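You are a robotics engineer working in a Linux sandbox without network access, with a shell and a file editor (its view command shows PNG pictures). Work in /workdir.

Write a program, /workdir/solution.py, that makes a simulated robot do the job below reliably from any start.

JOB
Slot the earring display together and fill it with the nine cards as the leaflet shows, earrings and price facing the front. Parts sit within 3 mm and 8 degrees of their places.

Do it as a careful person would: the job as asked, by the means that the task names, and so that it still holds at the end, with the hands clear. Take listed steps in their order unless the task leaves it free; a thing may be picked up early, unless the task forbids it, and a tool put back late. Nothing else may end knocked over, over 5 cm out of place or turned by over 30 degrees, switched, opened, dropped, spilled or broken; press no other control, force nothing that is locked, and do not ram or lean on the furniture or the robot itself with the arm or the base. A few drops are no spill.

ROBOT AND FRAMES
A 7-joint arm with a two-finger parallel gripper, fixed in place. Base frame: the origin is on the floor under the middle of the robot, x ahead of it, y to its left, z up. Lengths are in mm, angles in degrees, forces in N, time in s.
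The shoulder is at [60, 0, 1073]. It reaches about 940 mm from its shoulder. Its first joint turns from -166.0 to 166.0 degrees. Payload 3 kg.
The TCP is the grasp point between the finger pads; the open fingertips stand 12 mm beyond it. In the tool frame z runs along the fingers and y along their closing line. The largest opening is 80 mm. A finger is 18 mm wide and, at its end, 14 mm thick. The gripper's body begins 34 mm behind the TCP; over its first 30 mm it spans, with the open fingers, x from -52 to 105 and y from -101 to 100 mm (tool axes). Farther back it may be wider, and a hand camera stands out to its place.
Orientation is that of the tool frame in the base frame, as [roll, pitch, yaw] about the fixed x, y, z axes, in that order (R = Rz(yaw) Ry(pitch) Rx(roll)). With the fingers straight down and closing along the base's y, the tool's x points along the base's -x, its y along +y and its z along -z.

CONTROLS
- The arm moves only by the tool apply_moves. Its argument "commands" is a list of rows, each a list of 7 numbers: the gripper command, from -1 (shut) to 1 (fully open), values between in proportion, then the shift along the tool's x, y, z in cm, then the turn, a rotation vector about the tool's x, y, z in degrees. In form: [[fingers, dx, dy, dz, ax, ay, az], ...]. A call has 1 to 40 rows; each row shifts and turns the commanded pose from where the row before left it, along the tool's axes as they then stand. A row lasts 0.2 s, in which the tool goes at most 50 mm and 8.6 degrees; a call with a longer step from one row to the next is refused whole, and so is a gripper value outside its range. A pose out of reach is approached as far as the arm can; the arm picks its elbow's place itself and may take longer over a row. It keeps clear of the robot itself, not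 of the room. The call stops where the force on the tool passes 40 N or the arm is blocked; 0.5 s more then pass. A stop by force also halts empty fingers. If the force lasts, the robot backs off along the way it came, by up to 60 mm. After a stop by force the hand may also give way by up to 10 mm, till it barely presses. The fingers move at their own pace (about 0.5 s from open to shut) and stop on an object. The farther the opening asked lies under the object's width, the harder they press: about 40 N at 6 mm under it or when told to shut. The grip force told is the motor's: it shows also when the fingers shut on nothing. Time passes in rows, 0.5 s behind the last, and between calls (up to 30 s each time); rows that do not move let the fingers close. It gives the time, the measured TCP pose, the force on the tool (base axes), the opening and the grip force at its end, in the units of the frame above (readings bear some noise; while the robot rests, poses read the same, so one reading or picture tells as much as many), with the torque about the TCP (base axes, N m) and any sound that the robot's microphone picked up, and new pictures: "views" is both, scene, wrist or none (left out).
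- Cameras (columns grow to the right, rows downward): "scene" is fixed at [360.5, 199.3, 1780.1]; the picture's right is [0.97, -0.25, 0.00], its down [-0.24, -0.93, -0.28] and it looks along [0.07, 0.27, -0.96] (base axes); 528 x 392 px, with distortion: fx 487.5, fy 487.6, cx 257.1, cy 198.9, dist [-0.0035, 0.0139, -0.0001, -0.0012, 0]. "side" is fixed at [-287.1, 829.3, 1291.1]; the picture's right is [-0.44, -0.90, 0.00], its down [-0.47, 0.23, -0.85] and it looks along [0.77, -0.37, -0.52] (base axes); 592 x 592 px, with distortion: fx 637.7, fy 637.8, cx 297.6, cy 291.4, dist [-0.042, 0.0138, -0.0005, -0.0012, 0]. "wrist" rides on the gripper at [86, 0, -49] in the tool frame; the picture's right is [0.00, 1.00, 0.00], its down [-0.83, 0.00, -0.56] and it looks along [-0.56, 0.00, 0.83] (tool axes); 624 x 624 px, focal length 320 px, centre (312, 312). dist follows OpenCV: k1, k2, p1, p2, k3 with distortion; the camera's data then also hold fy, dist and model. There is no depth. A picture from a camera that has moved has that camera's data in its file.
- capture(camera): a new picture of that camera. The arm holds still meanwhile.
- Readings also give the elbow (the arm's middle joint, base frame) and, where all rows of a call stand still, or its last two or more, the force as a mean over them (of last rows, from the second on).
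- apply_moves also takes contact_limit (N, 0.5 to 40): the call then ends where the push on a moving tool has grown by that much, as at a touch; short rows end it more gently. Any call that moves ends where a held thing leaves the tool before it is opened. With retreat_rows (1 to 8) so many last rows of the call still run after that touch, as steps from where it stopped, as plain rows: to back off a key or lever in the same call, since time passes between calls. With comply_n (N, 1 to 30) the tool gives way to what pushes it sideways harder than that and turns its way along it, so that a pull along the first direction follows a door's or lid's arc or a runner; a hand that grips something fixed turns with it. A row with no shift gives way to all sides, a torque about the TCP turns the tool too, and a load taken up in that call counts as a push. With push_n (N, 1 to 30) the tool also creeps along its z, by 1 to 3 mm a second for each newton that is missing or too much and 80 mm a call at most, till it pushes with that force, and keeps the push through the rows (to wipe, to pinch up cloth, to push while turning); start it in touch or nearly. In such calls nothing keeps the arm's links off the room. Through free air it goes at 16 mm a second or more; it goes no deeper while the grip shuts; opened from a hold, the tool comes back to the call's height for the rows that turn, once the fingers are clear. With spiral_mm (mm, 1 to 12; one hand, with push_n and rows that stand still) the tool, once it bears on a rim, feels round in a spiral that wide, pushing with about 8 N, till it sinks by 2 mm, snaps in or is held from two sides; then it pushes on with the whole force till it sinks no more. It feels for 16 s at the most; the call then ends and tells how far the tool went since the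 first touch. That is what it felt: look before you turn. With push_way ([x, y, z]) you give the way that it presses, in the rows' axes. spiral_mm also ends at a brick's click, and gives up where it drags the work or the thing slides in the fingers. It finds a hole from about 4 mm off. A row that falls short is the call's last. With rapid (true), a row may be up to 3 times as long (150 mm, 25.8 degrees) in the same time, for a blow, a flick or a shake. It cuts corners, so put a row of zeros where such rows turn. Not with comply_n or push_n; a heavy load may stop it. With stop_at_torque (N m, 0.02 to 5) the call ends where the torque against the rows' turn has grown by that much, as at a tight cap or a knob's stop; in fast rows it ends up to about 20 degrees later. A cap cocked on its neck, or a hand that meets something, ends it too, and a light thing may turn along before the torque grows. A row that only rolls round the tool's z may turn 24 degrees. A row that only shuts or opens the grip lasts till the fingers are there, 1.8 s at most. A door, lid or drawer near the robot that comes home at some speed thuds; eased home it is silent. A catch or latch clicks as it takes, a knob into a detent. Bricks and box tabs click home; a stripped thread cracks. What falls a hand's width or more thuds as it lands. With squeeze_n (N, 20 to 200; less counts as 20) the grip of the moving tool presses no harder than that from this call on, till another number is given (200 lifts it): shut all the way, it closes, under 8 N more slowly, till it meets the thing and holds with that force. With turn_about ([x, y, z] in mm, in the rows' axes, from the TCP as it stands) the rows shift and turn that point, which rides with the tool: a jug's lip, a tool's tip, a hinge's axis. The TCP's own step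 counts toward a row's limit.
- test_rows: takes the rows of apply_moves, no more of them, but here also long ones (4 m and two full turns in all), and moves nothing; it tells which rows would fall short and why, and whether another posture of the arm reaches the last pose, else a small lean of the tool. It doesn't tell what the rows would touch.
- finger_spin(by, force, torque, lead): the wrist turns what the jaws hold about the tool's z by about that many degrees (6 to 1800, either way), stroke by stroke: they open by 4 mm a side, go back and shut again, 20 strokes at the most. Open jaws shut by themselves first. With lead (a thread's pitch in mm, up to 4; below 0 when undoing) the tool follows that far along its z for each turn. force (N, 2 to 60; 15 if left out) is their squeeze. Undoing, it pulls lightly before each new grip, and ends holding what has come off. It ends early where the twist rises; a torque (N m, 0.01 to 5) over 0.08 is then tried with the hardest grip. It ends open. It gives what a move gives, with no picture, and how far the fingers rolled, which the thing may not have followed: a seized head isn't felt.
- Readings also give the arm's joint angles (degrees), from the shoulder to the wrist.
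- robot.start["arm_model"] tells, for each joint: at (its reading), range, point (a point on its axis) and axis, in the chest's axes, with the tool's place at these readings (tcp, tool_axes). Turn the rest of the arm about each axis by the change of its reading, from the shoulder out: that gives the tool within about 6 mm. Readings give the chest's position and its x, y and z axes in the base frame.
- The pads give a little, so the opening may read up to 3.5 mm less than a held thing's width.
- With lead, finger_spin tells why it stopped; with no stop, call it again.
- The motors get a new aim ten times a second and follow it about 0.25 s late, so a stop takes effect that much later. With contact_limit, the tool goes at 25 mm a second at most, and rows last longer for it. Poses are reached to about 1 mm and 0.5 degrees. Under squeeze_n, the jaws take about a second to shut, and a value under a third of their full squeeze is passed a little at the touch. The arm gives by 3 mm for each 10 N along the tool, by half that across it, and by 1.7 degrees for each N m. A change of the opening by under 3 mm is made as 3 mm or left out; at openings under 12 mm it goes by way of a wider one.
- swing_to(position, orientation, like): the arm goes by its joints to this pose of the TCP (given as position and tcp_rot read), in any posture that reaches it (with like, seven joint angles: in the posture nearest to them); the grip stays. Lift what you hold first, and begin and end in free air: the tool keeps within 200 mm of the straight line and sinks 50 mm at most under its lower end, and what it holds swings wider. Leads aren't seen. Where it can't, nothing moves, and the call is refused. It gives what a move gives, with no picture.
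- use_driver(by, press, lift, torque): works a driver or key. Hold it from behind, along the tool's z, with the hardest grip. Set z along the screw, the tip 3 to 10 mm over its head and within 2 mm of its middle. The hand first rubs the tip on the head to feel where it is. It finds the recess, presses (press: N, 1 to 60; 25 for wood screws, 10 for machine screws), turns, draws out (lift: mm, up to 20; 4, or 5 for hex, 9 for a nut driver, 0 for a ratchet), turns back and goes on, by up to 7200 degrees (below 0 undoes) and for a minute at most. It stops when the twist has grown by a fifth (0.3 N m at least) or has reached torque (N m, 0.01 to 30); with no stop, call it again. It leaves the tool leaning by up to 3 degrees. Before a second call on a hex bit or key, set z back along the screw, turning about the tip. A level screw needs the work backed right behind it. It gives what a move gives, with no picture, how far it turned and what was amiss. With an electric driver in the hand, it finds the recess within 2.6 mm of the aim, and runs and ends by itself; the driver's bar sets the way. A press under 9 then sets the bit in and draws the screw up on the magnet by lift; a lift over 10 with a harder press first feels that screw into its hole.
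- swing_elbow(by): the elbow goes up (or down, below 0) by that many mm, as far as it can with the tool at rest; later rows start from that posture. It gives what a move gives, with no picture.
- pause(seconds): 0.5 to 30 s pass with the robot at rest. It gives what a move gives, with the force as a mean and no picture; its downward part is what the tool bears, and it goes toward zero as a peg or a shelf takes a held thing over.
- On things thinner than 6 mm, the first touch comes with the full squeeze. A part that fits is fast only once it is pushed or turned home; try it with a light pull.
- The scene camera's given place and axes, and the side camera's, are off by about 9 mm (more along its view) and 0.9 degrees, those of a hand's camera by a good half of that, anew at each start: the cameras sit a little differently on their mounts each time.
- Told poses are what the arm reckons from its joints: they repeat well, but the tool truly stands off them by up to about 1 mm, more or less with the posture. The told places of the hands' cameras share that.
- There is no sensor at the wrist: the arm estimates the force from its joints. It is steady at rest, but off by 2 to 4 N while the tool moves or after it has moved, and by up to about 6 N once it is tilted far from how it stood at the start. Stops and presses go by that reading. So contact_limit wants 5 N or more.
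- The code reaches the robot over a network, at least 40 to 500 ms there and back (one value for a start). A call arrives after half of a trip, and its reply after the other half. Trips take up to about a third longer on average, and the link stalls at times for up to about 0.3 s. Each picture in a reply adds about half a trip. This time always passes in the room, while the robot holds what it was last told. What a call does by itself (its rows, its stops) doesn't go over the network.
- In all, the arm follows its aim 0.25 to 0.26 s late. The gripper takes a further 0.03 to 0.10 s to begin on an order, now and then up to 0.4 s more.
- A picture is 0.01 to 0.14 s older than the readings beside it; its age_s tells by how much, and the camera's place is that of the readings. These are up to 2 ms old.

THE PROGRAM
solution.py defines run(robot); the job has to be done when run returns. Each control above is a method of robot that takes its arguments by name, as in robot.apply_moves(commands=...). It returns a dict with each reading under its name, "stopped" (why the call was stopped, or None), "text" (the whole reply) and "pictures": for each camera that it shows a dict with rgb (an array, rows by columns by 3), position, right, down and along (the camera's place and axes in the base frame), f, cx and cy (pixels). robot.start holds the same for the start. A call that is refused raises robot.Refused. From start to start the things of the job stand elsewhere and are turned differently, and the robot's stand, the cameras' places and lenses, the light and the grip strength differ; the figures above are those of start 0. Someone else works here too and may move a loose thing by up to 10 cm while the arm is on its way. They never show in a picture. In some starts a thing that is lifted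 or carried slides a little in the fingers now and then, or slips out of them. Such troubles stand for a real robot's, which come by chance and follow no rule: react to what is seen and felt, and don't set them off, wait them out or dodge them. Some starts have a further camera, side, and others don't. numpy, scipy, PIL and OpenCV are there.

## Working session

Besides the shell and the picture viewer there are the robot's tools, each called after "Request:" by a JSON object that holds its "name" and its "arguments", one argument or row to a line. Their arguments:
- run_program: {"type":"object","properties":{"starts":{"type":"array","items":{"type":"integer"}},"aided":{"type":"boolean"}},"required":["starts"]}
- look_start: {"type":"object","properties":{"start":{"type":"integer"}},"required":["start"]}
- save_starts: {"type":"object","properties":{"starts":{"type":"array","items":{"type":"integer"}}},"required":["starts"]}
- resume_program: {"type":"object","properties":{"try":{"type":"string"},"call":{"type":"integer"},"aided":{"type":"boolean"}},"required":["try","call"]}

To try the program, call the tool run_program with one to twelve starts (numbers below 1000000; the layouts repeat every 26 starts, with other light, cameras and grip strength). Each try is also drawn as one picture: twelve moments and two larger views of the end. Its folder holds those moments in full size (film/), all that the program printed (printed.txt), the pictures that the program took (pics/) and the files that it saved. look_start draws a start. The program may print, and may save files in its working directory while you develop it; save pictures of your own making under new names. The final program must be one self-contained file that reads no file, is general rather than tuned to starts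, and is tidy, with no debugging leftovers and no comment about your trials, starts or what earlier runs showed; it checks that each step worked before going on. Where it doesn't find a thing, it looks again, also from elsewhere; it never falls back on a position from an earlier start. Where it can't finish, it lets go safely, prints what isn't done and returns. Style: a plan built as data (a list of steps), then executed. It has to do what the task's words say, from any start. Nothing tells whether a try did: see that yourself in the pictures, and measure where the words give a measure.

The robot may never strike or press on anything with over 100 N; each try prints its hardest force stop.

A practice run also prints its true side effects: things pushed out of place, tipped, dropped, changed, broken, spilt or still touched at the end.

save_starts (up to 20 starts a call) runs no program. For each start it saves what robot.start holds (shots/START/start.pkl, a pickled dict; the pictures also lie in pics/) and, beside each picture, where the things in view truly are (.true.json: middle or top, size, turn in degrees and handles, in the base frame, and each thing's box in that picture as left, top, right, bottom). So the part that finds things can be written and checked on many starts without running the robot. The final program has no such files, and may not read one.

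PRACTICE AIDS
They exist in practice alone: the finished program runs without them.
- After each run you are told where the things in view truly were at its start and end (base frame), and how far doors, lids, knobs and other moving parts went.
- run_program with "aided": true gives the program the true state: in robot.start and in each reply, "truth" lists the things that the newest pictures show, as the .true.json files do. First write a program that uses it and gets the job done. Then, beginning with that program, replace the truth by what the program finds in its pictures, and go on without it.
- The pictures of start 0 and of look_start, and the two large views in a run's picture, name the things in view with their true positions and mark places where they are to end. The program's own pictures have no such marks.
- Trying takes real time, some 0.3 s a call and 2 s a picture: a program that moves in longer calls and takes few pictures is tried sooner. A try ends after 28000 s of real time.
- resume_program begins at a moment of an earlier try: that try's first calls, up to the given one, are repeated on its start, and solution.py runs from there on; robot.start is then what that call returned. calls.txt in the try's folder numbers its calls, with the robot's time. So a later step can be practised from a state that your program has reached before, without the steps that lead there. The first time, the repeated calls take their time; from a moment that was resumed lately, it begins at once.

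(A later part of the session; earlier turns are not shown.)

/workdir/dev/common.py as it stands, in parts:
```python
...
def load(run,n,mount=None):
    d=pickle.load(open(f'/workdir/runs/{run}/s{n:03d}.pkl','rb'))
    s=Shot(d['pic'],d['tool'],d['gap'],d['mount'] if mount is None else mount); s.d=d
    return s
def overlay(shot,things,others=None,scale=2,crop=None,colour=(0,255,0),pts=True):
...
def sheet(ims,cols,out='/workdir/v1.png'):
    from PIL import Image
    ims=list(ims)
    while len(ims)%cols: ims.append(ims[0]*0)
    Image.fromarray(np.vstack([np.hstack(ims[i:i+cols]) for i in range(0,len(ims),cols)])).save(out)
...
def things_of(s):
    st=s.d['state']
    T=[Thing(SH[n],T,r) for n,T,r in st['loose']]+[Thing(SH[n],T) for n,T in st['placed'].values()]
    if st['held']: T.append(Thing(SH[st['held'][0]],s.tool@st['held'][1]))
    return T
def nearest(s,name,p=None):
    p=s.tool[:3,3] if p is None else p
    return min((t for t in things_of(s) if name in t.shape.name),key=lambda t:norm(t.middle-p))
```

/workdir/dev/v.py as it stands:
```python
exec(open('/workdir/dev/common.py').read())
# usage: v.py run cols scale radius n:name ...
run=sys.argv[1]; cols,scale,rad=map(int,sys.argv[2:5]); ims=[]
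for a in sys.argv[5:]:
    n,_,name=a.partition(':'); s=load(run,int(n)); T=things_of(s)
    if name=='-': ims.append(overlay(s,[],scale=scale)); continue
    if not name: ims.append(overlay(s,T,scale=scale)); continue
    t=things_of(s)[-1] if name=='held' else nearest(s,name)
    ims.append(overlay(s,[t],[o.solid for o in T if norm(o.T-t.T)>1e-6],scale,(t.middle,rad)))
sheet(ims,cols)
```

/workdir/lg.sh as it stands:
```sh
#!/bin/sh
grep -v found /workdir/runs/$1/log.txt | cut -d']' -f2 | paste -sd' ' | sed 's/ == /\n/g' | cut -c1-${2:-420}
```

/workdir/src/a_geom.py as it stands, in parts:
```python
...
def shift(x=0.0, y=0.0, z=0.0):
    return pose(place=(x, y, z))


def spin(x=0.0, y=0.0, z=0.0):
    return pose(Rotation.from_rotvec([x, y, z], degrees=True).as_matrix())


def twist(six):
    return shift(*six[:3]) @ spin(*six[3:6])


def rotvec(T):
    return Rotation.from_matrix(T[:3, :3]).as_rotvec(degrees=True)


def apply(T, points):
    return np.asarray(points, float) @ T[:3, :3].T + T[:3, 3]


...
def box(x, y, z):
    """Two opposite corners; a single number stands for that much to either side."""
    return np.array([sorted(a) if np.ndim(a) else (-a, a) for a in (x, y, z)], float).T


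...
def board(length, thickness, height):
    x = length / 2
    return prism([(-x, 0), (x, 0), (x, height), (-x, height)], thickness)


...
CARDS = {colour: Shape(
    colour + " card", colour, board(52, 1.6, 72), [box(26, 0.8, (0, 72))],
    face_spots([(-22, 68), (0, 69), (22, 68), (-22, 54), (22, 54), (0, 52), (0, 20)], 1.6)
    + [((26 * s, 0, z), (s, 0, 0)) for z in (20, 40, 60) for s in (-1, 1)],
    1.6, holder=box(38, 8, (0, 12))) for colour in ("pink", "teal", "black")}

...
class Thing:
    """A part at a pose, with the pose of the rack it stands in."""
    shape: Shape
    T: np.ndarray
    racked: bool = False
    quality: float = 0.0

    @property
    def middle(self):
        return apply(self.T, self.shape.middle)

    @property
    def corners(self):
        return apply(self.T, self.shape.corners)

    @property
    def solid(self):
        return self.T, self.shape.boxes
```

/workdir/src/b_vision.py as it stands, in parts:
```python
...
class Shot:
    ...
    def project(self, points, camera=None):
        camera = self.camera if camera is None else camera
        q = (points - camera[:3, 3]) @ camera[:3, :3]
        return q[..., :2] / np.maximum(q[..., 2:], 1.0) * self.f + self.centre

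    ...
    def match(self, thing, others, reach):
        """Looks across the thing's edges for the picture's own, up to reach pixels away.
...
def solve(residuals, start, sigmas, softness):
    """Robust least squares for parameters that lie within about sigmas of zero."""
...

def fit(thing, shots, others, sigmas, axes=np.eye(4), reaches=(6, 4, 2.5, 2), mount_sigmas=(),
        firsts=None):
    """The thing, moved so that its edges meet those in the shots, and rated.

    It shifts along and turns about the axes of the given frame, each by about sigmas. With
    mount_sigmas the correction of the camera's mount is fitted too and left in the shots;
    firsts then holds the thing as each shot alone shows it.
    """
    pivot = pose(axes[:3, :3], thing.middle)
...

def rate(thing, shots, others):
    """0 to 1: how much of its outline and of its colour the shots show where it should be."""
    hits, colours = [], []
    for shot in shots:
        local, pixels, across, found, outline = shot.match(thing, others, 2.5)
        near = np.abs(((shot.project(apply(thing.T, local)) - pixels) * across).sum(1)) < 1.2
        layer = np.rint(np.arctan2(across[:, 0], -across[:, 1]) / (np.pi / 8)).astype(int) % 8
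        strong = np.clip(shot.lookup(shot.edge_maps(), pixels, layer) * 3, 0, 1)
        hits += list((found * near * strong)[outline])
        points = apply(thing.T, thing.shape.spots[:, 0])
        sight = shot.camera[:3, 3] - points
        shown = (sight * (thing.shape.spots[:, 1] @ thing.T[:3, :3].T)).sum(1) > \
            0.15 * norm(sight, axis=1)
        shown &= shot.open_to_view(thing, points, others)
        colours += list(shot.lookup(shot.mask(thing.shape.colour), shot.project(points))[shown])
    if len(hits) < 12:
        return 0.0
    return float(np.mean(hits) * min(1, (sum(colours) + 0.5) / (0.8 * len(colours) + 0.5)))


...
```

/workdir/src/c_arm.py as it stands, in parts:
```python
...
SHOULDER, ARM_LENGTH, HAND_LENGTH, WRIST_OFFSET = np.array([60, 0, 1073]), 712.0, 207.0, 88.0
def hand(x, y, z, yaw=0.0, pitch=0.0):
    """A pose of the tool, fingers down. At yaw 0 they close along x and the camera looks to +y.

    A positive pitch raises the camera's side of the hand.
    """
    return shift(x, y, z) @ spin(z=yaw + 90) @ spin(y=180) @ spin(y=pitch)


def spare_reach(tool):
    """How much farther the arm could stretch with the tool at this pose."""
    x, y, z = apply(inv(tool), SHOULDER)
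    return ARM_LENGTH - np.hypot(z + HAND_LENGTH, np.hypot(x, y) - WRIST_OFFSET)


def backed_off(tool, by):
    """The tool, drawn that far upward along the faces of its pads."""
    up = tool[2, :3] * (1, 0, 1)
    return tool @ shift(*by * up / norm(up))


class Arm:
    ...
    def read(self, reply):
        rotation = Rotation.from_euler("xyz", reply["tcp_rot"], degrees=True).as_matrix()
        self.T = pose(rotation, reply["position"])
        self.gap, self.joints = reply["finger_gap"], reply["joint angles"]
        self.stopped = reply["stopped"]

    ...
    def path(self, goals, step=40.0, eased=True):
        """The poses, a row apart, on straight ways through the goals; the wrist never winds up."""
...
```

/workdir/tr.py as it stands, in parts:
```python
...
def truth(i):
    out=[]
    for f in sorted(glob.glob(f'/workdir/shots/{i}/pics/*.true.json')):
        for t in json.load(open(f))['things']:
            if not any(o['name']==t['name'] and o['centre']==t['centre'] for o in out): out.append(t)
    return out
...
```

Request:
{"name": "run_program", "arguments": {
  "starts": [0,1]
}}

```text
start 0: the program ran to its end; ended at 384 s after 257 calls; force stops 0; side effects: none; picture: runs/010_start0/film.png
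truly, at the start (base frame, mm): stepped side middle [289.0, 720.0, 805.0], turned -135.0 degrees; stepped side middle [320.0, 752.0, 805.0], turned -135.0 degrees; slotted rail middle [192.0, 619.0, 769.0], turned -44.0 degrees; pink display card middle [582.0, 343.0, 795.0], turned -45.0 degrees; teal display card middle [636.0, 289.0, 795.0], turned -45.0 degrees; black display card middle [689.0, 236.0, 795.0], turned -45.0 degrees; slotted rail middle [223.0, 651.0, 769.0], turned -46.0 degrees; teal display card middle [671.0, 325.0, 795.0], turned -45.0 degrees; black display card middle [725.0, 271.0, 795.0], turned -45.0 degrees; pink display card middle [618.0, 378.0, 795.0], turned -45.0 degrees; slotted rail middle [255.0, 682.0, 769.0], turned -45.0 degrees; black display card middle [760.0, 307.0, 795.0], turned -45.0 degrees; pink display card middle [653.0, 414.0, 795.0], turned -45.0 degrees; teal display card middle [707.0, 360.0, 795.0], turned -45.0 degrees; price plaque middle [603.0, 257.0, 776.0], turned -45.0 degrees; ring cone middle [448.0, 322.0, 784.0], turned 126.0 degrees
truly, at the end (base frame, mm): stepped side middle [522.0, 437.0, 809.0], turned -45.0 degrees; stepped side middle [395.0, 564.0, 809.0], turned -45.0 degrees; slotted rail middle [429.0, 471.0, 794.0], turned -45.0 degrees; pink display card middle [377.0, 517.0, 830.0], turned -45.0 degrees; teal display card middle [426.0, 467.0, 830.0], turned -45.0 degrees; black display card middle [476.0, 418.0, 830.0], turned -45.0 degrees; slotted rail middle [457.0, 499.0, 824.0], turned -45.0 degrees; teal display card middle [405.0, 545.0, 860.0], turned -45.0 degrees; black display card middle [723.0, 270.0, 795.0], turned -45.0 degrees; pink display card middle [617.0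, 377.0, 795.0], turned -45.0 degrees; slotted rail middle [485.0, 528.0, 854.0], turned -45.0 degrees; black display card middle [759.0, 305.0, 795.0], turned -45.0 degrees; pink display card middle [652.0, 412.0, 795.0], turned -45.0 degrees; teal display card middle [705.0, 359.0, 795.0], turned -45.0 degrees; price plaque middle [399.0, 442.0, 780.0], turned -45.0 degrees; ring cone middle [329.0, 515.0, 798.0], turned 125.0 degrees
black card of the middle row: the black card is not where it was

start 1: the program ran to its end; ended at 84 s after 35 calls; force stops 0; side effects: none; picture: runs/010_start1/film.png
truly, at the start (base frame, mm): stepped side middle [253.0, 755.0, 805.0], turned -135.0 degrees; stepped side middle [285.0, 787.0, 805.0], turned -135.0 degrees; slotted rail middle [156.0, 654.0, 769.0], turned -44.0 degrees; pink display card middle [547.0, 378.0, 795.0], turned -45.0 degrees; teal display card middle [600.0, 325.0, 795.0], turned -45.0 degrees; black display card middle [654.0, 271.0, 795.0], turned -45.0 degrees; slotted rail middle [188.0, 686.0, 769.0], turned -46.0 degrees; teal display card middle [636.0, 360.0, 795.0], turned -45.0 degrees; black display card middle [689.0, 307.0, 795.0], turned -45.0 degrees; pink display card middle [582.0, 414.0, 795.0], turned -45.0 degrees; slotted rail middle [220.0, 718.0, 769.0], turned -45.0 degrees; black display card middle [725.0, 342.0, 795.0], turned -45.0 degrees; pink display card middle [618.0, 449.0, 795.0], turned -45.0 degrees; teal display card middle [671.0, 396.0, 795.0], turned -45.0 degrees; price plaque middle [568.0, 292.0, 776.0], turned -45.0 degrees; ring cone middle [493.0, 288.0, 784.0], turned 140.0 degrees
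truly, at the end (base frame, mm): stepped side middle [487.0, 473.0, 809.0], turned -45.0 degrees; stepped side middle [285.0, 787.0, 805.0], turned -135.0 degrees; slotted rail middle [156.0, 654.0, 769.0], turned -44.0 degrees; pink display card middle [547.0, 378.0, 795.0], turned -45.0 degrees; teal display card middle [600.0, 325.0, 795.0], turned -45.0 degrees; black display card middle [654.0, 271.0, 795.0], turned -45.0 degrees; slotted rail middle [188.0, 686.0, 769.0], turned -46.0 degrees; teal display card middle [636.0, 360.0, 795.0], turned -45.0 degrees; black display card middle [689.0, 307.0, 795.0], turned -45.0 degrees; pink display card middle [582.0, 414.0, 795.0], turned -45.0 degrees; slotted rail middle [220.0, 718.0, 769.0], turned -45.0 degrees; black display card middle [725.0, 342.0, 795.0], turned -45.0 degrees; pink display card middle [618.0, 449.0, 795.0], turned -45.0 degrees; teal display card middle [671.0, 396.0, 795.0], turned -45.0 degrees; price plaque middle [568.0, 292.0, 776.0], turned -45.0 degrees; ring cone middle [493.0, 288.0, 784.0], turned 140.0 degrees
left side: no side can be taken
```

```bash
cd /workdir; ./lg.sh 010_start0 | tail -10; ./lg.sh 010_start1
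```

```text
middle rail  look (-271.8 -44.4 0.4) (-0.0 -0.2 -1.0) 1.00  grip 21.60 (0.6 -0.0 -0.7)  in hand (-0.4 -0.0 0.1) (-0.0 -0.0 -0.4) 0.99  support (-0.1 0.3 0.2) (0.1 -0.1 0.0) 1.00  in (0.0 0.0) True (-0.5 0.7 0.1) (0.2 -0.0 0.1)  check (-0.0 0.4 0.0) (0.1 -0.1 -0.1) 0.94 
top rail  look (-271.8 0.5 0.4) (0.1 -0.2 -0.0) 1.00  grip 21.60 (0.5 -0.2 0.3)  in hand (-0.6 0.2 0.6) (0.1 -0.1 0.0) 0.98  support (-0.3 -0.1 -0.4) (0.0 -0.1 -0.0) 0.95  in (0.0 0.0) True (-0.8 -0.3 0.1) (0.2 -0.0 0.1)  check (-0.1 0.1 0.5) (0.2 -0.1 0.1) 0.91 
left cone  look (119.0 -118.8 -0.1) (0.1 0.1 0.0) 0.98  grip 23.60 (-0.7 0.2 0.4)  in hand (-0.7 0.6 -0.3) (-0.5 -0.0 0.0) 0.90  support (-0.2 0.4 0.2) (-0.1 -0.0 -0.0) 0.98  in (0.0 0.0) True (0.1 0.4 -0.3) (0.2 0.2 -0.0)  check (0.4 0.0 0.0) (0.7 -0.2 0.0) 0.92 
right cone  look (393.7 -39.8 -0.0) (0.0 -0.0 0.0) 0.96  grip 23.90 (0.0 0.1 -0.2)  in hand (-0.8 0.4 0.2) (-0.2 -0.1 0.1) 1.00  support (0.0 0.1 -0.1) (-0.0 -0.1 -0.0) 1.00  in (0.0 0.0) True (0.3 0.6 -0.3) (-0.1 0.1 -0.1)  check (-0.2 0.9 -0.1) (-0.2 0.1 -0.0) 0.91 
plaque  look (274.6 -54.9 -0.0) (0.8 -0.0 0.1) 1.00  grip 3.10 (-0.1 0.2 -0.0)  in hand (0.2 0.2 0.1) (-0.4 -0.3 0.0) 0.95  support (-0.6 0.2 0.0) (-0.0 -0.0 -0.0) 1.00  in (0.0 0.0) True (0.1 0.1 -0.3) (-0.1 -0.0 0.1)  check (-0.2 0.1 0.1) (0.6 -0.1 0.1) 1.00 
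pink card of the front row  look (196.5 -3.3 0.5) (5.3 0.0 0.8) 0.70  grip 0.60 (0.1 -0.1 -0.7)  in hand (-0.6 -0.4 0.5) (0.0 -1.5 0.2) 0.92  support (0.1 0.0 0.4) (0.0 0.0 0.1) 0.99  in (0.0 0.0) False (0.4 0.6 11.8) (-0.0 -0.2 0.1)  in (1.5 0.0) False (1.3 1.1 11.5) (-0.2 0.1 0.0)  in (-1.5 0.0) False (-1.7 0.6 2.1) (0.1 -0.0 0.1)  check (-0.2 0.0 -0.1) (1.0 -0.2 0.0) 0.16 
teal card of the front row  look (272.3 -3.7 0.4) (5.3 -0.0 0.6) 0.65  grip 0.60 (-0.7 0.1 0.3)  in hand (0.8 -0.1 0.7) (0.1 -0.2 0.0) 0.95  support (1.0 0.1 0.3) (-0.0 0.0 -0.1) 1.00  in (0.0 0.0) False (-0.0 0.3 11.2) (-0.1 -0.2 0.0)  in (1.5 0.0) False (1.5 1.3 11.4) (-0.1 -0.2 0.0)  in (-1.5 0.0) True (-1.7 0.7 1.6) (0.1 0.2 0.1)  check (-0.7 -0.7 1.2) (-1.4 -0.2 0.1) 0.22 
black card of the front row  look (351.4 -4.7 0.1) (5.4 0.0 0.9) 0.57  grip 0.60 (-0.3 0.5 -0.1)  in hand (0.2 0.1 -0.4) (-0.1 0.5 0.2) 0.94  support (1.0 -0.1 0.0) (-0.0 0.0 -0.0) 1.00  in (0.0 0.0) False (-0.4 0.3 9.6) (0.3 0.1 0.2)  in (1.5 0.0) True (1.2 0.5 1.3) (-0.3 0.3 -0.3)  check (-1.1 -0.1 2.0) (-0.6 -0.2 -0.1) 0.18 
teal card of the middle row  look (272.8 45.5 0.4) (5.2 0.0 0.5) 0.66  grip 0.60 (-0.2 0.0 -0.3)  in hand (1.6 -0.3 0.8) (0.1 0.2 0.1) 0.89  support (0.4 -0.2 0.4) (-0.0 0.0 0.0) 1.00  in (0.0 0.0) True (-0.8 1.2 1.8) (0.3 0.1 0.2)  check (-0.6 -1.0 1.5) (-1.6 -0.1 0.2) 0.18 
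black card of the middle row  look (347.3 45.0 0.1) (0.9 -0.0 -0.2) 0.40
 base (411.5 525.9 759.1) (-0.0 0.1 -45.0) 0.96 (4.9 -3.6 2.2) 
right side  look (-274.8 49.8 0.0) (-0.1 -0.0 -0.1) 0.93  grip 6.00 (0.1 -0.3 0.3)  in hand (0.3 -0.5 0.2) (0.1 -0.2 -0.0) 0.99  support (0.2 -0.0 0.4) (-0.1 0.1 0.0) 1.00  in (0.0 0.0) True (0.6 -0.0 -0.5) (-0.2 -0.2 0.1)  check (-0.1 0.3 -0.7) (0.0 0.0 0.1) 0.88 
left side
```

```bash
cd /workdir && grep "found" runs/010_start1/log.txt | head -5; python3 dev/v.py 010_start0 3 2 150 33:pink 34:held 35:pink 39:black 45:black 40:held
```

```text
[s7 c15] found side (-275.0 49.6 -0.1) 0.88
[s7 c15] found side (-275.0 94.6 -0.2) 0.78
[s7 c15] found rail (-271.8 -90.2 0.3) 1.00
[s7 c15] found rail (-271.7 -45.3 0.3) 0.99
[s7 c15] found rail (-271.8 -0.4 0.2) 0.98
```

View /workdir/v1.png

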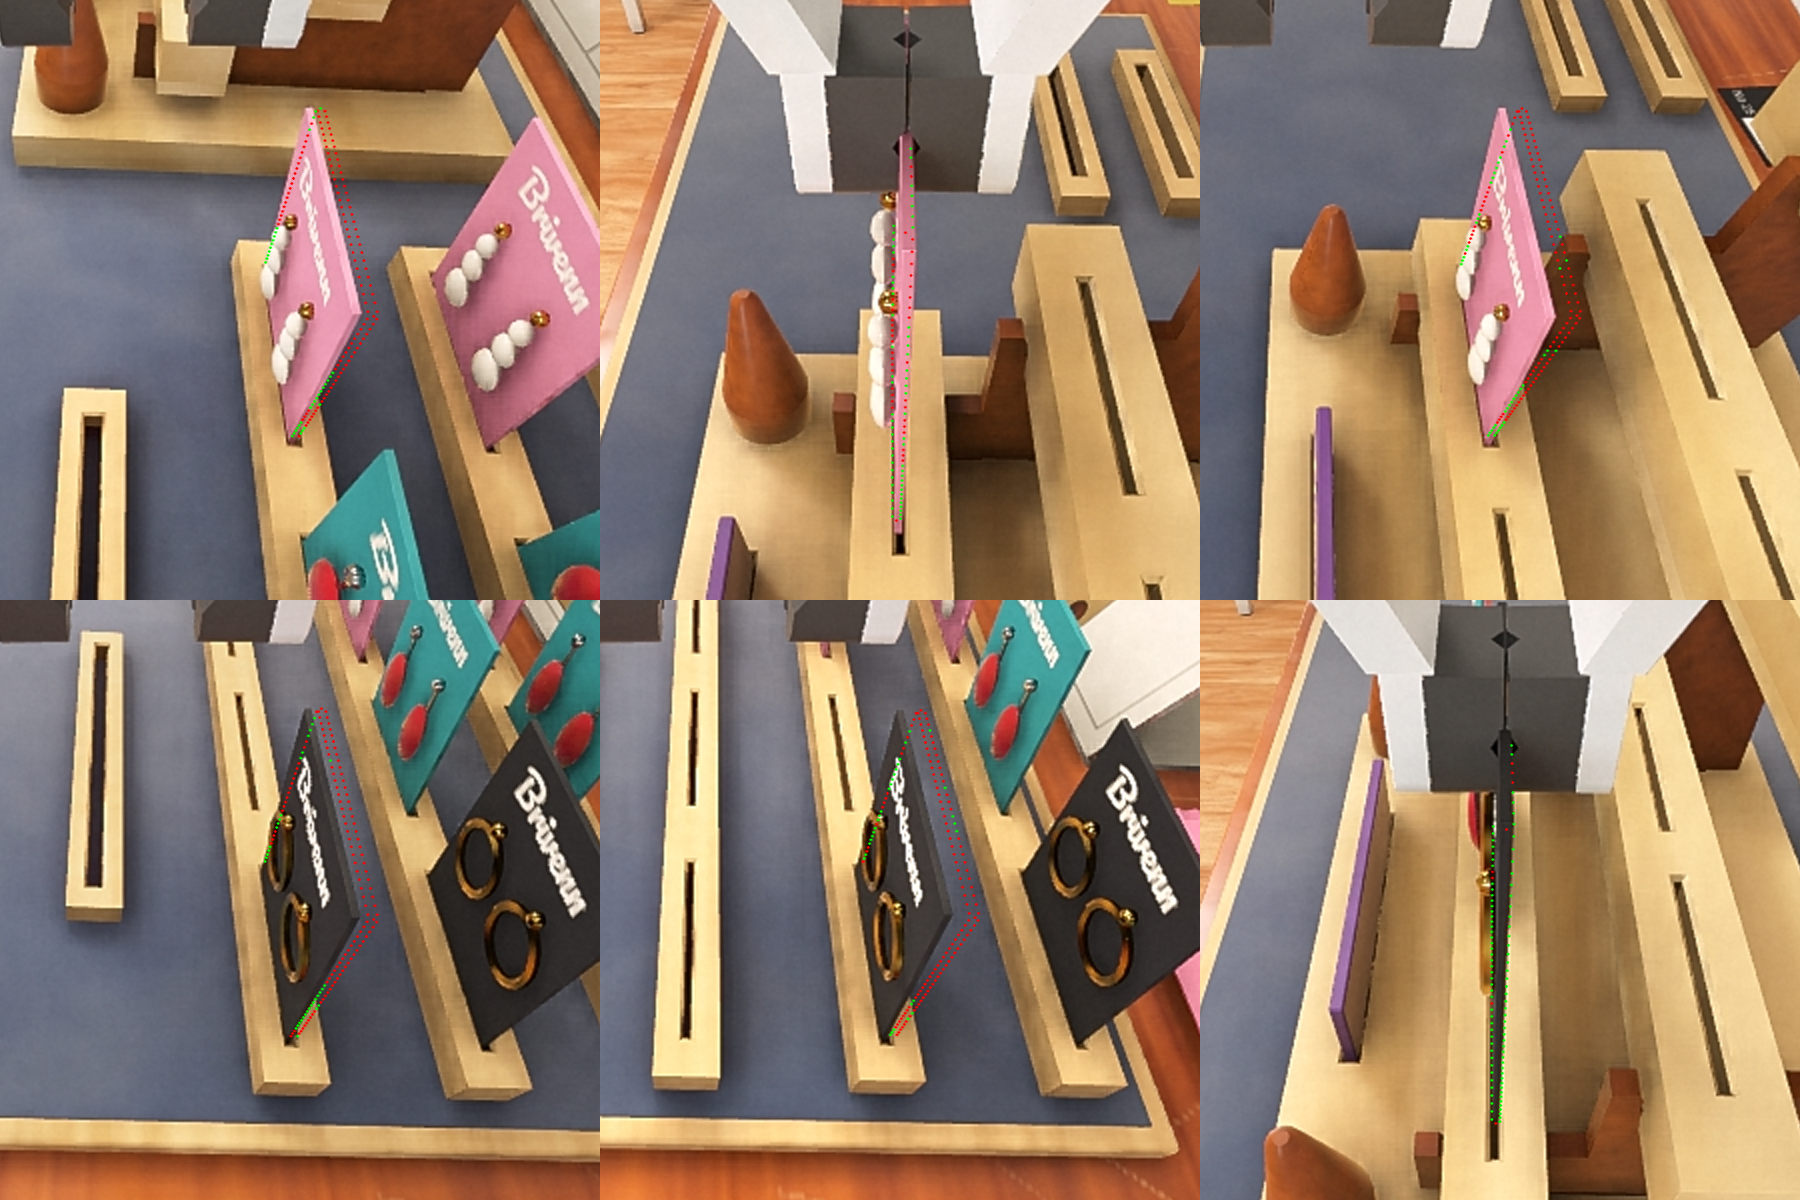

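```bash
cd /workdir && cat > dev/r1.py <<'E'
exec(open('/workdir/dev/common.py').read()); exec(open('/workdir/src/c_arm.py').read())
sys.path.insert(0,'/workdir'); from tr import truth
def trayof(i):
    pl=[t for t in truth(i) if 'plaque' in t['name']][0]
    return shift(*pl['centre'][:2],759)@spin(z=pl['yaw'])@shift(-275,55,0)
if __name__=='__main__':
  for i in range(26):
    D=trayof(i); o=[]
    for name,x,y,z,sg in (('side',-245,95,72,-1),('rail',-272,0,16,-1),('black',351,92,73,1),('teal',275,92,73,1),('blackmid',351,42,73,1)):
        best=[min(spare_reach(backed_off(D@hand(x,y,z,90,sg*p),b)) for b in (0,40)) for p in (0,10,20,30,40)]
        o.append(name+' '+' '.join('%.0f'%b for b in best) if best[0]<10 else '')
    print(i,apply(inv(D),SHOULDER)[:2].round(),'|',' | '.join(x for x in o if x))
E
python3 dev/r1.py
```

```text
0 [  73. -621.] | 
1 [ 122. -621.] | side -5 10 22 32 38
2 [  73. -621.] | 
3 [  72. -671.] | side -30 -17 -7 0 5 | black -13 -2 7 13 17 | teal 10 18 24 27 29
4 [ -28. -621.] | black -8 8 20 30 37
5 [ -77. -621.] | black -32 -15 -1 11 19 | teal 4 19 31 40 46
6 [ -28. -670.] | side 4 12 19 23 25 | black -52 -37 -25 -15 -9 | teal -21 -9 1 8 12 | blackmid -7 8 21 31 38
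7 [ 122. -621.] | side -5 10 22 32 38
8 [  22. -621.] | 
9 [  73. -621.] | 
10 [ -28. -520.] | 
11 [ -78. -671.] | black -76 -60 -46 -35 -27 | teal -41 -28 -16 -7 -1 | blackmid -33 -16 -1 10 18
12 [ -28. -670.] | side 4 12 19 23 25 | black -52 -37 -25 -15 -9 | teal -21 -9 1 8 12 | blackmid -7 8 21 31 38
13 [ 122. -621.] | side -5 10 22 32 38
14 [ -77. -621.] | black -32 -15 -1 11 19 | teal 4 19 31 40 46
15 [  23. -671.] | side -12 -2 7 13 16 | black -31 -18 -8 0 5 | teal -4 6 14 19 22
16 [  72. -570.] | 
17 [  23. -570.] | 
18 [  73. -621.] | 
19 [ -78. -570.] | 
20 [  22. -621.] | 
21 [ -28. -670.] | side 4 12 19 23 25 | black -52 -37 -25 -15 -9 | teal -21 -9 1 8 12 | blackmid -7 8 21 31 38
22 [  30. -653.] | side 2 13 22 28 32 | black -12 1 11 19 24
23 [ -77. -621.] | black -32 -15 -1 11 19 | teal 4 19 31 40 46
24 [ -28. -571.] | 
25 [  72. -570.] | 
```

```bash
cd /workdir && python3 - <<'E'
p='/workdir/src/a_geom.py'
s=open(p).read()
s=s.replace('''board(52, 1.6, 72), [box(26, 0.8, (0, 72))],''','''board(52, 1.6, 72),
    [box(26, 0.8, (0, 72)), box((-21, -4), (-5.5, -1), (22, 52)), box((4, 21), (-5.5, -1), (22, 52))],''')
s=s.replace("1.6, holder=box(38, 8, (0, 12))) for colour","1.6, holder=box(38, 8, (0, 12)), convex=False) for colour")
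open(p,'w').write(s)

p='/workdir/src/b_vision.py'
s=open(p).read()
a=s.index('def fit(thing'); b=s.index('def rate(thing')
s=s[:a]+'''def fit(thing, shots, others, sigmas, pivot, reaches=(5, 4, 2.5, 2), firsts=None, mount_sigmas=()):
    """The thing, moved so that its edges meet those in the shots, and rated.

    It shifts along and turns about the pivot's axes, each by about sigmas. firsts holds, for
    each shot, where to look for the edges at first. With mount_sigmas the correction of the
    camera's mount is fitted too and left in the shots.
    """
    rest, mount = inv(pivot) @ thing.T, shots[0].mount
    x = np.zeros(6 + len(mount_sigmas))
    result = Thing(thing.shape, thing.T, thing.racked)
    for reach in reaches:
        matches = [shot.match(guess, others, reach)
                   for shot, guess in zip(shots, firsts or [result] * len(shots))]

        def residuals(x):
            T = pivot @ twist(x) @ rest
            fix = mount @ twist(x[6:]) if len(x) > 6 else mount
            return np.concatenate([
                ((shot.project(apply(T, local), shot.told @ fix) - pixels) * across).sum(1)[found]
                for shot, (local, pixels, across, found, _) in zip(shots, matches)])

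        for softness in (30, 5, 1) if firsts else (max(0.45, reach / 4),):
            x = solve(residuals, x, [*sigmas, *mount_sigmas], softness)
        result.T, firsts = pivot @ twist(x) @ rest, None
        for shot in shots if len(x) > 6 else ():
            shot.mount = mount @ twist(x[6:])
    result.quality, result.surprise = rate(result, shots, others), norm(x[:6] / sigmas)
    return result


def locate(thing, shots, others, sigmas, pivot=None, starts=24):
    """The best of many fits that start from poses scattered by sigmas about the thing's."""
    pivot = thing.T if pivot is None else pivot
    scatter = np.random.default_rng(0).normal(size=(starts, 6)) * sigmas
    guesses = [Thing(thing.shape, pivot @ twist(six * size) @ inv(pivot) @ thing.T, thing.racked)
               for six, size in zip(scatter, np.linspace(0, 1.3, starts))]
    return max((fit(thing, shots, others, sigmas, pivot, firsts=[guess] * len(shots))
                for guess in guesses), key=lambda t: t.quality - 0.015 * t.surprise)


'''+s[b:]
open(p,'w').write(s)
p='/workdir/src/a_geom.py'
s=open(p).read()
s=s.replace("    quality: float = 0.0\n","    quality: float = 0.0\n    surprise: float = 0.0\n")
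open(p,'w').write(s)
E
cat > dev/c8.py <<'E'
exec(open('/workdir/dev/common.py').read())
run='010_start0'; ims=[]
for n,name in ((33,'pink'),(36,'teal'),(39,'black'),(42,'teal'),(45,'black'),(35,'pink'),(38,'teal'),(41,'black'),(44,'teal')):
    s=load(run,n); T=things_of(s); D=s.d['state']['tray']; t=nearest(s,name,apply(s.tool,(0,0,80))+D[:3,1]*45); oth=[o.solid for o in T if norm(o.T-t.T)>1e-6]
    if not t.racked: t.T=t.T@shift(z=2)
    t0=time.time()
    f=locate(Thing(t.shape,t.T@spin(x=2),t.racked),[s],oth,(1.5,1,.4,2.5,.1,.5))
    print(n,(inv(D)@f.T)[:3,3],rotvec(inv(D)@f.T),round(f.quality,2),round(time.time()-t0,2))
    ims.append(overlay(s,[f],oth,3,(f.middle,100))[:,100:500])
s=load(run,44); T=things_of(s)
for t in T:
    if 'card' in t.shape.name and not t.racked:
        oth=[o.solid for o in T if norm(o.T-t.T)>1e-6]
        f=locate(Thing(t.shape,t.T@shift(z=2)@spin(x=2)),[s],oth,(1.5,1,.4,2.5,.1,.5)); print((inv(D)@f.T)[:3,3],rotvec(inv(D)@f.T),round(f.quality,2))
sheet([ims[i] for i in (0,2,4,5,7)],5)
E
python3 dev/c8.py
```

```text
33 [199.09  -4.38   0.1 ] [5.52 0.02 0.08] 1.0 0.7
36 [274.69  -4.81   0.05] [ 5.45 -0.01  0.01] 0.97 0.63
39 [350.15  -4.75  -0.19] [ 5.43 -0.01 -0.07] 0.97 0.6
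42 [275.11  44.43  -0.07] [ 5.42 -0.02 -0.09] 1.0 0.64
45 [350.31  44.55  -0.2 ] [ 5.49 -0.02 -0.14] 0.99 0.66
35 [-69.05 -26.75  35.31] [ 4.54 -0.16 -0.15] 1.0 0.66
38 [  1.7  -26.61  35.36] [ 4.63 -0.18 -0.2 ] 0.98 0.67
41 [ 70.86 -26.41  35.36] [ 4.72 -0.19 -0.09] 1.0 0.69
44 [-68.45  13.65  65.18] [ 4.56 -0.23 -0.07] 0.97 0.66
[-70.23 -26.5   35.53] [ 4.4  -0.17 -0.16] 0.45
[  0.87 -26.32  35.46] [ 4.47 -0.2   0.15] 0.97
[ 70.11 -26.99  35.57] [ 2.53 -0.18  0.  ] 0.0
[-68.45  13.65  65.18] [ 4.56 -0.23 -0.07] 0.97
```

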